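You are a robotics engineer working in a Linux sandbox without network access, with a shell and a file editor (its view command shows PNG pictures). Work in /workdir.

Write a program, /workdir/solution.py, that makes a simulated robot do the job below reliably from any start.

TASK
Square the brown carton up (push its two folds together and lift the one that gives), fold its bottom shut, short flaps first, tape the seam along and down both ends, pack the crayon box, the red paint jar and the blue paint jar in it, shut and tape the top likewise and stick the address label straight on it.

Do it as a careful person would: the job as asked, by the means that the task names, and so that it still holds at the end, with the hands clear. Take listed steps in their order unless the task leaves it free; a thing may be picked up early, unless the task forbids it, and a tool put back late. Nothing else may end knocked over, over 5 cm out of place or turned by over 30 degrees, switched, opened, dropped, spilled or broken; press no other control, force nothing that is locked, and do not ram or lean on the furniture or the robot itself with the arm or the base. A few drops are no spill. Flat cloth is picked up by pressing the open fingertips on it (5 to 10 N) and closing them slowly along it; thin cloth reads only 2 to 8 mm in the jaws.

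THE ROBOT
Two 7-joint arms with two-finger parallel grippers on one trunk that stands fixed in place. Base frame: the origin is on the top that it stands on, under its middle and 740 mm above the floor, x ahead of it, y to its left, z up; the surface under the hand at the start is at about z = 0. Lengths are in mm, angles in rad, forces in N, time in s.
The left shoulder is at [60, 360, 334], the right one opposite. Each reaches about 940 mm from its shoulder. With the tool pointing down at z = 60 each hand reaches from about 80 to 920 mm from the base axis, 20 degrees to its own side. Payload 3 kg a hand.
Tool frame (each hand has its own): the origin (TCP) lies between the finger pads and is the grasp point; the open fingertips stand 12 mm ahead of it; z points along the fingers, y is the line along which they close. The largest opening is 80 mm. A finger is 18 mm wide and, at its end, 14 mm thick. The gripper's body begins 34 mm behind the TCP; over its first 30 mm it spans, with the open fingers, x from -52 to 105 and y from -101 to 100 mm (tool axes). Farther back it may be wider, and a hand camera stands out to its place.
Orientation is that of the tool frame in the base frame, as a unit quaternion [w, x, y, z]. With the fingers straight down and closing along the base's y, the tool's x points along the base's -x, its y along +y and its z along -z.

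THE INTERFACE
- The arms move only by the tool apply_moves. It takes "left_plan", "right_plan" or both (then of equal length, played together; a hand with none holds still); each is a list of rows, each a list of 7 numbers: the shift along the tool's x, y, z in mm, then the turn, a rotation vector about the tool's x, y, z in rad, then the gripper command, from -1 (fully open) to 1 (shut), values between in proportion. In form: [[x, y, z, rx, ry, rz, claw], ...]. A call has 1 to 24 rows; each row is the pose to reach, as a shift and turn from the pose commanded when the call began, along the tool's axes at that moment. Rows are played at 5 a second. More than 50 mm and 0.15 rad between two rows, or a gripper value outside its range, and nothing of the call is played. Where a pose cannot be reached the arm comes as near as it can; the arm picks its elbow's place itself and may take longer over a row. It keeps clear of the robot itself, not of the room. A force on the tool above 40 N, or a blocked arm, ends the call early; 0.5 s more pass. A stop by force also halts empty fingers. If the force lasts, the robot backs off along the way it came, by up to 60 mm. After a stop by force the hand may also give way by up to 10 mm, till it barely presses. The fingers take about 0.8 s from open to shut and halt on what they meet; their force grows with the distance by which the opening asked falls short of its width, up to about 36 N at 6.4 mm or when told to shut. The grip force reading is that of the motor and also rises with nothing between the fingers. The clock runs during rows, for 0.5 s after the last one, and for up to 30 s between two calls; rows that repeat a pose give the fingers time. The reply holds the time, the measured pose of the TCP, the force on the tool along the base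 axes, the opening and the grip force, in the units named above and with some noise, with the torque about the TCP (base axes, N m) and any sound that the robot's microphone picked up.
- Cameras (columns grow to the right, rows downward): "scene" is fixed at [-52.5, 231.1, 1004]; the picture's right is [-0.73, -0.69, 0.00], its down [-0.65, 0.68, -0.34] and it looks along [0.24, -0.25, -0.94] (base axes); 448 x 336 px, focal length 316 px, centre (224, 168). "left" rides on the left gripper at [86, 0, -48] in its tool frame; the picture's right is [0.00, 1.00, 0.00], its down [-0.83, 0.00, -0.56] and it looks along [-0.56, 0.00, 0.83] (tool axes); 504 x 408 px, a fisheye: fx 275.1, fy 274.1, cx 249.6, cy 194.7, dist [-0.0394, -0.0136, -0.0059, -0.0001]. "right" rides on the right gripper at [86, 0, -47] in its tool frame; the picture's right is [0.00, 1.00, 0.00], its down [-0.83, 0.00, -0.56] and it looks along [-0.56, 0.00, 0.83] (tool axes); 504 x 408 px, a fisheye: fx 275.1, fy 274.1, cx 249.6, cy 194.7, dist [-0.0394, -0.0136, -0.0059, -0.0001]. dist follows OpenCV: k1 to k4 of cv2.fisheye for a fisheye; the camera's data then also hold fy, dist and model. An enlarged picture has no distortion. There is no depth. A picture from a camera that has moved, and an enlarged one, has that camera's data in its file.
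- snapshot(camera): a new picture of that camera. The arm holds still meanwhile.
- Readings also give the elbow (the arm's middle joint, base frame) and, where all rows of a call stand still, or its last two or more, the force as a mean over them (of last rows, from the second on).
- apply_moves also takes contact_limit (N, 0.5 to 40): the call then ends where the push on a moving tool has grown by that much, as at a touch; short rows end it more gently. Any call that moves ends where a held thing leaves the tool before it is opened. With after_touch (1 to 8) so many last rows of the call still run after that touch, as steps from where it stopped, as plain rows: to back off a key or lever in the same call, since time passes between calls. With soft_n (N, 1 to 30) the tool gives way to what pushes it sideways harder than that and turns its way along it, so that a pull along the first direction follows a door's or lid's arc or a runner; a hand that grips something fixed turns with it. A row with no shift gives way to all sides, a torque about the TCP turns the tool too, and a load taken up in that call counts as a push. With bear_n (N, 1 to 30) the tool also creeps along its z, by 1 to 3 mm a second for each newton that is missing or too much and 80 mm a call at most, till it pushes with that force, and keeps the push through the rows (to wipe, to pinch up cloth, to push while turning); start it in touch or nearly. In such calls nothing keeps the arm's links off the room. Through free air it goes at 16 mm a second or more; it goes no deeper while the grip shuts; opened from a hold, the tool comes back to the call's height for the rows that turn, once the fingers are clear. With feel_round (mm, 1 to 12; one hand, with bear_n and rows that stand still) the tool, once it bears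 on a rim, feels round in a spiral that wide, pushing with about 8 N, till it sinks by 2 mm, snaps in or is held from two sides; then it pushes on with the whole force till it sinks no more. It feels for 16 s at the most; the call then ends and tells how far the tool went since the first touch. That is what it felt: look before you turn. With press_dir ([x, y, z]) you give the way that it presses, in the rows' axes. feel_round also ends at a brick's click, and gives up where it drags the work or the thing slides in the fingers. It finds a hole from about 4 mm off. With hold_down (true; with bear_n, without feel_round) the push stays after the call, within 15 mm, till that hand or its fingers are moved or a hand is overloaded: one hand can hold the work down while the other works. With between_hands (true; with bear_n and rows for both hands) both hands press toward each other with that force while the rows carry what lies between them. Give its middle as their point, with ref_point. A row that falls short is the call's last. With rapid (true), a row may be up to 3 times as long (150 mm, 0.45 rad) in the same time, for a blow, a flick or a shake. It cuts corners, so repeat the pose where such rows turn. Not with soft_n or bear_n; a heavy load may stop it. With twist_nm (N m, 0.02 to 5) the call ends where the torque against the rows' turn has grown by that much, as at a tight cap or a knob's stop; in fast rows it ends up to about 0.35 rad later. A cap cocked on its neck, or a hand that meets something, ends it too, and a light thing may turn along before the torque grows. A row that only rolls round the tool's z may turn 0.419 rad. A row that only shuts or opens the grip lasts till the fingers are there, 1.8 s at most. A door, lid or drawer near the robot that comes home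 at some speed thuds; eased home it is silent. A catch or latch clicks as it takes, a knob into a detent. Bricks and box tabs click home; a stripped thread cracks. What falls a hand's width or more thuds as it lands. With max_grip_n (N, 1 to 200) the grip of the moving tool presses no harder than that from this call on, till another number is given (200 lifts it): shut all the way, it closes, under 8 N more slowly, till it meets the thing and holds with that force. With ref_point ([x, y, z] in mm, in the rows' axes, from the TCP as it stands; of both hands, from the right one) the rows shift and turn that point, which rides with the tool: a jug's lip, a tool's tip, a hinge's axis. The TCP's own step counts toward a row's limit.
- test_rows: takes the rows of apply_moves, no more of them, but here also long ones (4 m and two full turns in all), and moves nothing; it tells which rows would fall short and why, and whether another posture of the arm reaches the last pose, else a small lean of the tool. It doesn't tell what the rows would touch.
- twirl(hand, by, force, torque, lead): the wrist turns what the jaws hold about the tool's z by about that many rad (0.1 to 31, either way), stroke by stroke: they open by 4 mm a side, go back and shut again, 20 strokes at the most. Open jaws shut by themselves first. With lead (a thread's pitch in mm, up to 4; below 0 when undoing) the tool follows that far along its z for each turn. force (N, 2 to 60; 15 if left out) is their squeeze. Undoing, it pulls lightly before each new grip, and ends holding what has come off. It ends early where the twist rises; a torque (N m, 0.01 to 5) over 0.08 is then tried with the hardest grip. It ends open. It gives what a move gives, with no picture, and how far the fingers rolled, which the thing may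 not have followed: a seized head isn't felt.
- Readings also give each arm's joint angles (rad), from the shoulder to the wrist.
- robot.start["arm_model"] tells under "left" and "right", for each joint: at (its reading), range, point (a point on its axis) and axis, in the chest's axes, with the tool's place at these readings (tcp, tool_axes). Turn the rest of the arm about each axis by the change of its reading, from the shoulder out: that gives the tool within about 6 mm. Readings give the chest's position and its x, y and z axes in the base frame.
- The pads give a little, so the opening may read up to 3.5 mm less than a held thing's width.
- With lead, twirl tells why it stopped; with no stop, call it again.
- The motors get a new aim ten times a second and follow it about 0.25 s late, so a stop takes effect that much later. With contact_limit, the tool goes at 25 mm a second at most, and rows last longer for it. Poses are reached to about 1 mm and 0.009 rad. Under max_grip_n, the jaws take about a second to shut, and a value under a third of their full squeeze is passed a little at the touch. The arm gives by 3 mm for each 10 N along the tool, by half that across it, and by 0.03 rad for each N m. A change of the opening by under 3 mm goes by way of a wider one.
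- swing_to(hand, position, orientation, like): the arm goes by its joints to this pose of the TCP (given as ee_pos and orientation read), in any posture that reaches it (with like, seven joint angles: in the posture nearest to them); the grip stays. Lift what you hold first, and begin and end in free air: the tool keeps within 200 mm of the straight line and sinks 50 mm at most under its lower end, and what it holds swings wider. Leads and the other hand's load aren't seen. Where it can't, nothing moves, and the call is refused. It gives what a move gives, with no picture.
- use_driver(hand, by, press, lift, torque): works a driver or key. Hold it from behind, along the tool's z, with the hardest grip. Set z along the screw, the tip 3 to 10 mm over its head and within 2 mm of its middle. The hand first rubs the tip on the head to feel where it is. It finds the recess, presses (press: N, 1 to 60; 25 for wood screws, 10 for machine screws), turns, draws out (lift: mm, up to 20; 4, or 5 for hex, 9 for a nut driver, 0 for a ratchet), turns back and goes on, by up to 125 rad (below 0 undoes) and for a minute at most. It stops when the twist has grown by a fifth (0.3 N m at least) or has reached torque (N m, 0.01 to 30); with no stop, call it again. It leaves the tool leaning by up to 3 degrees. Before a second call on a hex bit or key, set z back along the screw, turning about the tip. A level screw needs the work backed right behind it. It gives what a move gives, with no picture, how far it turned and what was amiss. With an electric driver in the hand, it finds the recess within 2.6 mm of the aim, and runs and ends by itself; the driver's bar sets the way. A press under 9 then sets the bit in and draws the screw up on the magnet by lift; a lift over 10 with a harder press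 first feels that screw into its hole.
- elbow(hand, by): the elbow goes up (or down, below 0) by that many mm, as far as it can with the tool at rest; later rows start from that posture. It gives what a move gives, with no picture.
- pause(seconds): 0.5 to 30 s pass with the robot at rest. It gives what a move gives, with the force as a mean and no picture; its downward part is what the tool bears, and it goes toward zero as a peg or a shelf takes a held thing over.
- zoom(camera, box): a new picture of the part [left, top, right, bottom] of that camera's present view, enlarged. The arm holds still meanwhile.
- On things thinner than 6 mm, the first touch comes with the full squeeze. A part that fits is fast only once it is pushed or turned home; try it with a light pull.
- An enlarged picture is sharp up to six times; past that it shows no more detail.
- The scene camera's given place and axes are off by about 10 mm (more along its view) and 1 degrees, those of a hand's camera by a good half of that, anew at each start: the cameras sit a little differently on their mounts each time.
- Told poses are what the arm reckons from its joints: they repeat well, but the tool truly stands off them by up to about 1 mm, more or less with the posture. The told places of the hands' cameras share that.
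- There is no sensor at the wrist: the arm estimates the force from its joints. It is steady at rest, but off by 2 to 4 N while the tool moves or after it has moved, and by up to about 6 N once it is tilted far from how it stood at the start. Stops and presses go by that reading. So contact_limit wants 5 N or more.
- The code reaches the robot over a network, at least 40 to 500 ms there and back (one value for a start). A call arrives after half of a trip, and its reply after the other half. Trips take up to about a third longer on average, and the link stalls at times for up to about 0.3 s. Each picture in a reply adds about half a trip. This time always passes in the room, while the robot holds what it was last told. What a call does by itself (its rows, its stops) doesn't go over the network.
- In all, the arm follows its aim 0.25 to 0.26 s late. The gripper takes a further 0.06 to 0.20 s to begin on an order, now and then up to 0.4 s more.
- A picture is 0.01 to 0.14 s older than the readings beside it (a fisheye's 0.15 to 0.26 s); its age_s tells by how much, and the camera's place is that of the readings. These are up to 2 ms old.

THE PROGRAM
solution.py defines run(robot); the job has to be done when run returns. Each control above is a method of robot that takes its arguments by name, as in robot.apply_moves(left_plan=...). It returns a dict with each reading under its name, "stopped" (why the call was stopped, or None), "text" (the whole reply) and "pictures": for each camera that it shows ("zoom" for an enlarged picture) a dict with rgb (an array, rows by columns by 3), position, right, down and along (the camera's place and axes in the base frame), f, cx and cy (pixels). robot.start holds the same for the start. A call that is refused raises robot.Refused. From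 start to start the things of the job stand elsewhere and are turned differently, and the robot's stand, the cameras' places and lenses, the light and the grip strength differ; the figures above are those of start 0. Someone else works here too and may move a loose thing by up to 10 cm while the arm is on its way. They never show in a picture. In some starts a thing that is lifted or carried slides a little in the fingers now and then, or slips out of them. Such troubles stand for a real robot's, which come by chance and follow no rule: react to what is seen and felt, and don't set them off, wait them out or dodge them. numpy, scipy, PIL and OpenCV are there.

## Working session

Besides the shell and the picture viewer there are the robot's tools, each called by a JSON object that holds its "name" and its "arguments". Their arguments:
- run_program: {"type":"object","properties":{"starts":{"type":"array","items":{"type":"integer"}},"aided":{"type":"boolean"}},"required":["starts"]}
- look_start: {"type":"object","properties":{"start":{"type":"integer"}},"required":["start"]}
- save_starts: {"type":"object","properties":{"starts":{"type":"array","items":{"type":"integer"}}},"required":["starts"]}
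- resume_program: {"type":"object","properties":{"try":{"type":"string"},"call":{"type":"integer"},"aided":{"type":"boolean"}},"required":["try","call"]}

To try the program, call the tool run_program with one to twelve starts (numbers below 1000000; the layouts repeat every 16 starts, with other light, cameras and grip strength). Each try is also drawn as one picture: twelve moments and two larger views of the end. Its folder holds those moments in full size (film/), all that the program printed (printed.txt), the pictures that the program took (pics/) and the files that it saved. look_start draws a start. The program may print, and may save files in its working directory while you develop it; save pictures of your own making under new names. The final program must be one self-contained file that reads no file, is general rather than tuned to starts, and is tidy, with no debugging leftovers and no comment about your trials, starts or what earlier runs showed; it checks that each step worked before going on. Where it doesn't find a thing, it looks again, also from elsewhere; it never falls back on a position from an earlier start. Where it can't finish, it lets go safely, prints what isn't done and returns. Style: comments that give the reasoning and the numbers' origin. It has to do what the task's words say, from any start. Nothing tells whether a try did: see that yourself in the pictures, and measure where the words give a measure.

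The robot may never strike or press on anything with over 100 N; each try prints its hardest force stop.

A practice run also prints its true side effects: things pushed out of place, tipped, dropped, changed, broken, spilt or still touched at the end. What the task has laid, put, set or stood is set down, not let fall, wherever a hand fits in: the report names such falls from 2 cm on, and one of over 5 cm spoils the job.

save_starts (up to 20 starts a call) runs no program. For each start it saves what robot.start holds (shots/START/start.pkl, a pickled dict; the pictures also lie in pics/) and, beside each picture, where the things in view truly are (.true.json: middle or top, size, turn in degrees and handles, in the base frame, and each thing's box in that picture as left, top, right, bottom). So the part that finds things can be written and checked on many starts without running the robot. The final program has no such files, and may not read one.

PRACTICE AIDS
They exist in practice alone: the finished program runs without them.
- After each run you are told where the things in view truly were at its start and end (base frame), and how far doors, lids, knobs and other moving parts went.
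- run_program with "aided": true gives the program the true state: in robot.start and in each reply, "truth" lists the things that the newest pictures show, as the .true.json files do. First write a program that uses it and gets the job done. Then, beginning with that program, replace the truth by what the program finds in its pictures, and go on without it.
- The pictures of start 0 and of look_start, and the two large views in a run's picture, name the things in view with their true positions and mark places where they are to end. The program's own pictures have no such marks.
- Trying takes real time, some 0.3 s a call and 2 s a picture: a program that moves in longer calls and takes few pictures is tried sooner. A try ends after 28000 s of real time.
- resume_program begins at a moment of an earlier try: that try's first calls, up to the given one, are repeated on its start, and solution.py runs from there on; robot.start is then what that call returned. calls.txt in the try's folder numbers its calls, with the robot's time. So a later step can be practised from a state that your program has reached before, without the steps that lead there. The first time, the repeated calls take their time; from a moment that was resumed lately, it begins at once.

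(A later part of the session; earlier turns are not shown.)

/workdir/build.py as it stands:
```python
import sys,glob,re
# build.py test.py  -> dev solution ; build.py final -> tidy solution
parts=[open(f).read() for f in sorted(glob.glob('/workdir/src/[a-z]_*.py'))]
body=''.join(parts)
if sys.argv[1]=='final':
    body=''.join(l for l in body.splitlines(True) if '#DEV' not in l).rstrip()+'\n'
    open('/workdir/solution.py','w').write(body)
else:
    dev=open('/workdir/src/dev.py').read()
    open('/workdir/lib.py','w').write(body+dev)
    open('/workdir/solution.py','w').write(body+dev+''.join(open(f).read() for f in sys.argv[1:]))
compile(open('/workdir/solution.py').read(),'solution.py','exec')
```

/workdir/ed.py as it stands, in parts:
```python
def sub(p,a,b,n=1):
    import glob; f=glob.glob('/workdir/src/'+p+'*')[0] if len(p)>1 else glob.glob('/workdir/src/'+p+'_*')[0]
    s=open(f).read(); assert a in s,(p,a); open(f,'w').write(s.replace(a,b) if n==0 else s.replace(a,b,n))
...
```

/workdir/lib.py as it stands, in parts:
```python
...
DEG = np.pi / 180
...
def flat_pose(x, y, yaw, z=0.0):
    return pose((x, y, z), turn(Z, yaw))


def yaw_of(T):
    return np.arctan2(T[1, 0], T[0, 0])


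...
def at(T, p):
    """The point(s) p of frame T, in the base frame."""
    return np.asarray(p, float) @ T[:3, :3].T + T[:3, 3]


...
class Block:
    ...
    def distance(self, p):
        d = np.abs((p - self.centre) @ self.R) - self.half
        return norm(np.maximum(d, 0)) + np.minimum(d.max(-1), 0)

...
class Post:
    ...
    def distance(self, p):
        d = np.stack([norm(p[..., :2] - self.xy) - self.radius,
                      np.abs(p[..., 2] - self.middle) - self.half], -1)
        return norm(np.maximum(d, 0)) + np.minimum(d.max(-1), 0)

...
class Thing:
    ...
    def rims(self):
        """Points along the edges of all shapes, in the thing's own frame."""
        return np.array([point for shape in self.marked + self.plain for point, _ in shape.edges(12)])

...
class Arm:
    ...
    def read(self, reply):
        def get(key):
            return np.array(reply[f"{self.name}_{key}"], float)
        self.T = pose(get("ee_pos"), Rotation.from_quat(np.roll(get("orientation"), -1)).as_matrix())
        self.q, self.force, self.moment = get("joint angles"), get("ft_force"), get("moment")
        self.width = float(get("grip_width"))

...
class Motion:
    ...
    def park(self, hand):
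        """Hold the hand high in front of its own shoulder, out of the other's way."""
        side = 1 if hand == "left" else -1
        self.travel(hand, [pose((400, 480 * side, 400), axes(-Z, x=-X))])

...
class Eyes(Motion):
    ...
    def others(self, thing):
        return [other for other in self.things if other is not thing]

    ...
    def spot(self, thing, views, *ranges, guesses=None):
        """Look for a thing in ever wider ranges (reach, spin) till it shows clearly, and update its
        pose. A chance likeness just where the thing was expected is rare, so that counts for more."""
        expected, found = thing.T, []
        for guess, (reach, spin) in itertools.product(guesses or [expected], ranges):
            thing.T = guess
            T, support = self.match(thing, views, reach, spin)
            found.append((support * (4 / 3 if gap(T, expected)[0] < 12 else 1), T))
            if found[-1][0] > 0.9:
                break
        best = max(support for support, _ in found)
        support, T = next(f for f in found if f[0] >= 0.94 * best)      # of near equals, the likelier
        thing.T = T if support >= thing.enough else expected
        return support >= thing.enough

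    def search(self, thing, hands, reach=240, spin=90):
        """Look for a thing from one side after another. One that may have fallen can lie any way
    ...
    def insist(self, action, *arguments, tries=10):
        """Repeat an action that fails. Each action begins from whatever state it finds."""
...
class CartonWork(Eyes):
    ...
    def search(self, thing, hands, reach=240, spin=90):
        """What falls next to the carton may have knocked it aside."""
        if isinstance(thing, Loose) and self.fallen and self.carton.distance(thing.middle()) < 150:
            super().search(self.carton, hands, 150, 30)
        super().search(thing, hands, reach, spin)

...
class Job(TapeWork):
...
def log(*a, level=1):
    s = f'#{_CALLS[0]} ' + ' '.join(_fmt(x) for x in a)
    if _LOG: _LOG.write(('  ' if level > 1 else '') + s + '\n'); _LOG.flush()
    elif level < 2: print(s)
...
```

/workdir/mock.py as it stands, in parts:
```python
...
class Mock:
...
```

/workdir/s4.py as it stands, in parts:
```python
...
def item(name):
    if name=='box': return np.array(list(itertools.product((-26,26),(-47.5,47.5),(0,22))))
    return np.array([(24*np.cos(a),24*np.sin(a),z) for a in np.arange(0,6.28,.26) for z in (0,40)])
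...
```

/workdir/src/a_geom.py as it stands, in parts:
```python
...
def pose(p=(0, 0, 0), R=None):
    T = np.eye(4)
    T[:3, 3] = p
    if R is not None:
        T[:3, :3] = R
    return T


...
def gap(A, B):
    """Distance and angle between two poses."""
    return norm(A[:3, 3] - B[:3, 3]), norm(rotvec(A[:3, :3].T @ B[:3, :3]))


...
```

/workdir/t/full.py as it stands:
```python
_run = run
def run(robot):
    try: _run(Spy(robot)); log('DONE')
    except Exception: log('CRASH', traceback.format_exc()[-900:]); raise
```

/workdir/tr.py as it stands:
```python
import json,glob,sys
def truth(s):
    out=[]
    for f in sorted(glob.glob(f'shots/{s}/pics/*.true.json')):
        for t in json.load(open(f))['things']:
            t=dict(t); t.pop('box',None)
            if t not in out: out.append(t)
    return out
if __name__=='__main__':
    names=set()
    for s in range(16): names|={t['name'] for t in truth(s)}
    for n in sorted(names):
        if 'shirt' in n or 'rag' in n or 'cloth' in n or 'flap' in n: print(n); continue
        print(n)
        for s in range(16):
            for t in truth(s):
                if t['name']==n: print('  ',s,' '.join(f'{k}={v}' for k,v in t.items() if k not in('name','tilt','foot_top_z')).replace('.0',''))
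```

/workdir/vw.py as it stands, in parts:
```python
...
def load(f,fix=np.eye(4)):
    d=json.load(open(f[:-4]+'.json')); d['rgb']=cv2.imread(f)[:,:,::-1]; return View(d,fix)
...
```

```bash
cd /workdir && cat > q3.py <<'EOF'
import re,glob
out=[]
for d in sorted(glob.glob('runs/0[5-9]*_start*/log.txt')):
    if d[5:8] not in ('058','062','080','059','074','076'): continue
    prev=None;step=0
    for l in open(d):
        if 'STEP' in l: step=l.split()[2]
        x=re.search(r'#(\d+) spot (.*?) (\d+) sup (\S+) .*moved (\S+)',l)
        if x:
            if x[3]=='130' and prev and prev[3]=='16' and float(x[5])>15 and float(x[4])>0.45:
                out.append((x[2],step,float(prev[4]),float(x[4]),round(float(x[5])),d[14:17]))
            prev=x
for o in sorted(out): print(*o,end=' | ')
EOF
python3 q3.py; grep -n "enough" src/a_geom.py src/e_things.py | cut -c1-150; sed -n '/^def fit/,$p' src/d_view.py
```

```text
carton 10 0.43 0.51 96 131 | carton 10 0.6 0.77 123 210 | carton 10 0.67 0.52 93 214 | carton 2 0.09 0.51 56 102 | carton 2 0.33 0.52 35 102 | carton 2 0.4 0.54 40 102 | carton 3 0.08 0.57 151 15/ | carton 3 0.11 0.71 95 4/l | carton 3 0.14 0.67 95 14/ | carton 3 0.15 0.76 127 4/l | carton 3 0.51 0.52 16 14/ | carton 6 0.09 0.92 102 13/ | carton 8 0.35 0.91 27 116 | carton 9 0.57 0.47 117 105 | crayon box 8 0.0 0.95 145 116 | red paint jar 9 0.22 0.53 30 112 | tape gun 13 0.09 0.85 132 116 | tape gun 13 0.12 0.81 88 118 | tape gun 14 0.04 0.9 58 132 | src/a_geom.py:215:    share `enough` of its outline is seen."""
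src/a_geom.py:217:    def __init__(self, name, tints, marked, plain=(), T=None, enough=0.6):
src/a_geom.py:219:        self.T, self.enough = T, enough
src/e_things.py:33:        super().__init__("carton", CARD, [], enough=0.65)
src/e_things.py:79:    def __init__(self, name, tints, marked, plain, rests, levels, enough):
src/e_things.py:80:        super().__init__(name, tints, marked, plain, enough=enough)
def fit(thing, views, others, reach, spin, plane=np.eye(3)):
    """Shift the thing by up to `reach` mm along the x and y of `plane`, and turn it by up to `spin`
    about its z, to where its outline fits the views best; the search goes from coarse to fine.
    Gives that pose and its support: the share of the outline that is seen there, counted in the
    direction where it is least, so that a long edge alone can't vouch for a thing."""
    thing = copy.copy(thing)

    def outlines():
        return [o for o in (Outline(thing, view, others) for view in views) if len(o.points)]

    def moves(x):
        M = np.tile(np.eye(4), (len(x), 1, 1))
        M[:, :3, :3] = turn(plane[:, 2], x[:, 2:] / radius)
        M[:, :3, 3] = middle - M[:, :3, :3] @ middle + x[:, :2] @ plane[:, :2].T
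        return M

    def scores(x, depth):
        return np.concatenate([sum(np.tanh(o.contrast(moves(x[k:k + 2000]), depth)) @ o.weight for o in shown)
                               for k in range(0, len(x), 2000)])

    radius = norm(thing.edges(15)[0] - thing.middle()).mean()
    coarse = min(max(reach / 8, 2), radius / 5, 10)
    for step, last, span in ((coarse, 2, (reach, reach, spin * radius)), (1, 0.25, (4, 4, 4 * bool(spin)))):
        shown, middle = outlines(), thing.middle()
        if not shown:
            return thing.T, 0.0
        counts = np.ceil(vec(*span) / step).astype(int)
        x = step * np.array(list(itertools.product(*[range(-n, n + 1) for n in counts])))
        around = np.array(list(itertools.product(*[(-1, 0, 1) if n else (0,) for n in counts])))
        while step > last:
            x, step = x[np.argsort(-scores(x, step))[:30]], step / 2
            x = np.unique((x[:, None] + step * around).reshape(-1, 3).round(3), axis=0)
        thing.T = moves(x)[scores(x, step).argmax()] @ thing.T
    shown, freedoms = outlines(), 3 if spin else 2
    seen, all_of_it = np.zeros((freedoms, freedoms)), np.eye(freedoms) / 2  # half a point's worth of doubt
    for o in shown:
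        lever = np.cross(plane[:, 2], o.points - thing.middle()) / radius
        J = np.column_stack([o.out @ plane[:, :2], (o.out * lever).sum(1)])[:, :freedoms]
        found = np.any([o.contrast(np.eye(4)[None], depth)[0] > 0.5 for depth in (2, 2 + thing.size() / 80)], 0)
        seen, all_of_it = seen + J.T * o.weight * found @ J, all_of_it + J.T * o.weight @ J
    return thing.T, eigvalsh(seen, all_of_it)[0]
```

```bash
cd /workdir && cat > q2.py <<'EOF'
from ed import *
sub('f','''        thing.T = T if support >= thing.enough else expected
        return support >= thing.enough
''','''        doubtful = not guesses and gap(T, found[0][1])[0] > 20 and support < 1.5 * found[0][0]
        clear = support >= thing.enough and not doubtful
        thing.T = T if clear else expected
        return clear
''')
sub('f','''        pose. A chance likeness just where the thing was expected is rare, so that counts for more."""''',
'''        pose. A chance likeness just where the thing was expected is rare, so that counts for more,
        and casts doubt on a likeness elsewhere that is not far better."""''')
EOF
python3 q2.py; grep -n "def guesses" -A3 src/a_geom.py; cat > t/r2.py <<'EOF'
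def dev_setup(job):
    box = list(job.items)[0]; job.fallen = box, ['left']
EOF
sed -n '/^def dev_run/,$p' t/full.py src/dev.py | head -40; python3 rs.py 080_start212 8 11 t/r2.py
```

```text
252:    def guesses(self):
253-        """The poses round which to search for it, the likeliest first."""
254-        return [self.T]
255-
def dev_run(robot, first=0, last=99, state=None):
    job = Job(Spy(robot)) if not state else None
    if state:
        st = pickle.loads(state)
        robot.start.setdefault('pictures', {})
        spy = Spy(robot); spy.start = dict(robot.start, pictures={h: spy.snapshot(camera=h)['pictures'][h] for h in OTHER})
        job = Job(spy); new = {t.name: t for t in [job.gun, *job.items]}; items = job.items; job.__dict__.update(st)
        for t in [job.gun, *job.items]: new[t.name].T = t.T
        job.things = [new.get(t.name, t) for t in job.things]; job.gun, job.items = new['tape gun'], items
        globals().get('dev_setup', id)(job)
    t0 = time.time()
    try:
        for k, (name, *step) in list(enumerate(job.steps()))[first:last + 1]:
            log('STEP', k, name, 'clock', getattr(job, 'clock', 0), 'real', round(time.time() - t0), 'cpu', round(time.process_time()))
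            dev_dump(f'step{k}', {n: getattr(job, n) for n in KEEP})
            job.insist(*step)
            if k == 0 and _LOG: json.dump(job.robot.truth, open('truth.json', 'w'))
        job.clear_hands()
        log('DONE', job.clock, 'real', round(time.time() - t0), 'cpu', round(time.process_time()))
        dev_dump(f'step{k + 1}', {n: getattr(job, n) for n in KEEP})
    except Exception:
        log('CRASH', ' > '.join(f'{f.name}:{f.line[:50]}' if k > 1 else '' for k, f in enumerate(traceback.extract_tb(sys.exc_info()[2]))), repr(sys.exc_info()[1]))
def dev_why(m, hand, track, skip=(), extra=(), other=True, **tool):
    arm = m.arm[hand]; P, r = arm.chain.balls(track, arm.on_tool(**tool)); out = {}
    out['self'] = (norm(P[:, 17:, None] - P[:, None, :8]) - r[17:, None] - r[:8]).min(2)
    P, r = P[:, 6:], r[6:]; out['table'] = P[..., 2] - r
    for n, group in (('frame', m.frame), ('room', m.room), ('extra', extra), ('other', [m.arm[OTHER[hand]].as_obstacle()] * other)):
        for k, s in enumerate(group): out[n + str(k)] = s.distance(P) - r
    for t in m.things:
        if t not in skip: out[t.name] = t.distance(P) - r
    out['joint'] = 100 * np.minimum(track - arm.chain.low, arm.chain.high - track)
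    n = min(out, key=lambda n: out[n].min())
    return f'{n}@{tuple(map(int, np.unravel_index(out[n].argmin(), out[n].shape)))}/{len(track)}'
def dev_step(job, name):
    k = [s[0] for s in job.steps()].index(name)
    log('STEP', k, name, 'clock', getattr(job, 'clock', 0), 'cpu', round(time.process_time()))
    dev_dump(f'step{k}', {n: getattr(job, n) for n in KEEP})
def wrap(a, period): return (a + period / 2) % period - period / 2

def dev_route(m, hand, way):
call 262
```

```bash
cd /workdir && cat m.sh; cut -c1-170 mock.py | head -60
```

```text
#!/bin/bash
# m.sh starts... : mock, show only warnings
printf '%s\n' "$@" | OMP_NUM_THREADS=1 xargs -P2 -I{} sh -c "python3 mock.py {} > v/mock{}.txt 2>&1"
for s in "$@"; do echo "== $s"; grep -e choices -e " place " -e FAILED -e CRASH -e Error -e DONE -e 'no look' -e STEP v/mock$s.txt | awk '/STEP/{st=$3;next}{$1="s" st; print}' | sed -E 's/choices (left|right) [0-9]+ /\1 /' | uniq | cut -c1-120 | tr '\n' ';'; echo; done
import sys,pickle,runpy,numpy as np
from scipy.spatial.transform import Rotation
import lib
from lib import *
from tr import truth
class Mock:
    class Refused(Exception): pass
    def __init__(s,start):
        s.start=pickle.load(open(f'/workdir/shots/{start}/start.pkl','rb')); s.tr=truth(start); s.start['truth']=s.tr
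        s.a={h:Arm(h,s.start) for h in OTHER}; s.t=0; s.n=0; s.trace=[]
    def rep(s,stopped=None):
        r={'stopped':stopped,'t':round(s.t,1),'text':'','pictures':{}}; s.n+=1
        for h,a in s.a.items():
            T=a.chain.tool_pose(a.q)
            r.update({h+'_ee_pos':T[:3,3],h+'_orientation':np.roll(Rotation.from_matrix(T[:3,:3]).as_quat(),1),h+'_joint angles':a.q,h+'_ft_force':[0,0,0],h+'_moment':[0,
        return r
    def swing_to(s,hand,position,orientation,like=None):
        a=s.a[hand]; a.aim=pose(position,Rotation.from_quat(np.roll(orientation,-1)).as_matrix())
        a.q=a.chain.solve(np.array(like),a.aim,20)[0][0]; s.t+=1.5; return s.rep()
    def apply_moves(s,left_plan=None,right_plan=None,**k):
        for h,p in (('left',left_plan),('right',right_plan)):
            if p is None: continue
            a=s.a[h]; A=a.aim; assert 1<=len(p)<=24
            for row in p:
                T=A@pose(row[:3],turn(row[3:6],1)); d=gap(T,a.aim); assert d[0]<=50.01 and d[1]<=0.1501,d
                a.aim=T; a.q=a.chain.solve(a.q,T,8)[0][0]; a.opening=(1-row[6])*40
            n=len(p)
        s.t+=n/5+.5
        return s.rep('the force on the tool changed by as much as was asked' if k.get('contact_limit',99)<=6 else None)
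    def pause(s,seconds): s.t+=seconds; return s.rep()
    def snapshot(s,camera): r=s.rep(); r['pictures']={camera:s.start['pictures'][camera]}; return r
    def zoom(s,camera,box): r=s.rep(); r['pictures']={'zoom':s.start['pictures']['scene']}; return r
if __name__=='__main__':
    m=Mock(int(sys.argv[1]))
    if len(sys.argv)>2:
        import re
        for line in ''.join(open(f'runs/{r}_start{sys.argv[1]}/log.txt').read() for r in sys.argv[2:]).splitlines():
            k=re.search(r'(?:rows|swing) (left|right).* q \[(.*?)\]',line)
            if k: a=m.a[k[1]]; a.q=np.array(k[2].split(),float); a.aim=a.chain.tool_pose(a.q)
        m.start.update({k:v for k,v in m.rep().items() if k!='pictures'})
    g=runpy.run_path('/workdir/solution.py'); g['run'].__globals__['MOCK']=True
    g['run'](m); print('mock ok',m.t,'s',m.n,'calls')
```

```bash
cd /workdir && python3 build.py t/full.py && cat > q3.py <<'EOF'
import sys,pickle,copy,io,contextlib,numpy as np
import lib; from lib import *
from mock import Mock
lib.MOCK=True; lib.log=lambda *a,**k: msgs.append(a)
lib.dev_spot=lambda job,thing,views,reach,spin,T,s:(thing.T,1.0); lib.dev_held=lambda *a:0; lib.dev_route=lambda *a:0
run=sys.argv[1]; rng=np.random.default_rng(1)
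for k in range(int(sys.argv[2])):
    msgs=[]; job=Job(Mock(4)); job.__dict__.update(pickle.load(open(f'runs/{run}/step8.pkl','rb')))
    job.park('right'); item=list(job.items)[k%3 if k else 0]
    for it in list(job.items)[:k%3]: job.things.remove(it)
    T0=item.T
    while True:
        item.T=flat_pose(*(T0[:2,3]+rng.uniform(-100,100,2)),rng.uniform(0,6.3),T0[2,3]) if k or '212' not in run else flat_pose(289.5,255,89.5*DEG,T0[2,3])
        if min(o.distance(at(item.T,item.rims())).min() for o in job.others(item)+job.frame if o is not job.board)>2: break
    p=item.T[:2,3].round(); y=round(yaw_of(item.T)/DEG)
    try:
        with contextlib.redirect_stdout(io.StringIO()): job.insist(job.pack,item,tries=2)
        r='ok'
    except Failed as e: r='FAIL '+str(e)[:50]
    n=sum(m[0]=='put right' for m in msgs)
    if n or r!='ok' or not k: print(item.name[:4],p,y,r,'put_right',n,end=' | ')
EOF
(OMP_NUM_THREADS=1 timeout 550 python3 q3.py 080_start212 24 > v/a.txt 2>&1 & OMP_NUM_THREADS=1 timeout 550 python3 q3.py 080_start218 24 > v/b.txt 2>&1; wait); cat v/a.txt; echo; cat v/b.txt
```

```text
(no output)
```

```bash
cd /workdir && sed -i "s/if n or r!='ok' or not k: print(\(.*\),end=' | ')/print(\1,end=' | ')/" q3.py && (OMP_NUM_THREADS=1 timeout 100 python3 -u -X faulthandler -c "
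import faulthandler,sys; faulthandler.dump_traceback_later(90,exit=True); sys.argv=['q3','080_start212','24']; exec(open('q3.py').read())" 2>&1 | cut -c1-1500 | head -14)
```

```text
cray [290. 255.] 90 FAIL the crayon box would not lie so that it can be tak put_right 8 | red  [366. 255.] 52 FAIL the red paint jar would not lie so that it can be  put_right 8 | blue [363. 133.] 153 FAIL the blue paint jar would not lie so that it can be put_right 8 | Timeout (0:01:30)!
Thread 0x00007f9873cf7780 (most recent call first):
  File "/workdir/lib.py", line 153 in distance
  File "/workdir/lib.py", line 223 in distance
  File "/workdir/lib.py", line 465 in clearance
  File "/workdir/lib.py", line 486 in ways_along
  File "/workdir/lib.py", line 630 in choices
  File "/workdir/lib.py", line 639 in travel
  File "/workdir/lib.py", line 1161 in look
  File "/workdir/lib.py", line 1220 in search
  File "/workdir/lib.py", line 1430 in search
  File "/workdir/lib.py", line 1314 in put_right
  File "/workdir/lib.py", line 1325 in fetch
```

```bash
cd /workdir && python3 - <<'EOF'
s=open('q3.py').read()
s=s.replace("job=Job(Mock(4)); job.__dict__.update(pickle.load(open(f'runs/{run}/step8.pkl','rb')))","""job=Job(Mock(4)); new={t.name:t for t in job.items}; items=job.items; job.__dict__.update(pickle.load(open(f'runs/{run}/step8.pkl','rb')))
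    for t in job.items: new[t.name].T=t.T
    job.things=[new.get(t.name,t) for t in job.things]; job.items=items""")
s=s.replace("print(item.name[:4],p,y,r,'put_right',n,end=' | ')","print(*((item.name[:4],p,y,r,n) if n or r!='ok' else ['.']),end=' ')")
open('q3.py','w').write(s)
EOF
(OMP_NUM_THREADS=1 timeout 280 python3 -u q3.py 080_start212 60 > v/a.txt 2>&1 & OMP_NUM_THREADS=1 timeout 280 python3 -u q3.py 080_start218 60 > v/b.txt 2>&1; wait); cat v/a.txt; echo; cat v/b.txt
```

```text
cray [290. 255.] 90 ok 1 . . . . . . . . . . . cray [253. 319.] -113 ok 1 . . . . . . . . cray [229. 290.] -28 ok 1 . . cray [257. 230.] 114 ok 1 . . cray [245. 282.] 137 ok 1 . . . . . . . . . . . . . . . . . cray [264. 353.] -86 ok 1 . . . . . . . . . . . cray [239. 348.] -165 ok 1 . . 
. . . . . . cray [169. -31.] -10 ok 1 . . cray [126.  65.] -52 ok 1 . . . . . . . . cray [118.  72.] -28 ok 1 . . . . . . . . . . . cray [135. -22.] 102 ok 1 . . . . . . . . . . . . . . . . . . . . cray [120. -26.] -116 ok 1 . . cray [122. -28.] 69 ok 1 . . cray [137.   9.] 34 ok 1 . . 
```

```bash
cd /workdir; python3 build.py t/full.py && timeout 570 ./m.sh 0 1 2 3 5 6 7 9 10 12 13 14 15 | sed 's/s[0-9]* place \[[^]]*\] [0-9.]* 6;//g' | paste - -
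```

```text
== 0	s18 DONE;
== 1	s17 place [320.0 -130.0] 100.0 -3.29;s18 DONE;
== 2	s18 DONE;
== 3	s18 DONE;
== 5	s17 place [310.0 -130.0] 100.0 0.62;s18 DONE;
== 6	s18 DONE;
== 7	s18 DONE;
== 9	s18 DONE;
== 10	s18 DONE;
== 12	s3 place [457.0 -146.0] 108.5 -4.49;s3 place [449.0 -146.0] 108.5 -7.35;s6 place [443.0 -226.0] 108.0 3.17;s12 place [457.0 -146.0] 104.0 -8.45;s12 place [449.0 -146.0] 104.0 -8.59;s17 right ();s17 place [230.0 -130.0] 100.0 -99;s17 place [230.0 -130.0] 115.0 -13.9;s17 right ();s17 place [230.0 -100.0] 100.0 -99;s17 place [230.0 -100.0] 115.0 -11.7;s18 DONE;
== 13	s18 DONE;
== 14	s18 DONE;
== 15	s17 place [310.0 -130.0] 100.0 2.16;s18 DONE;
```

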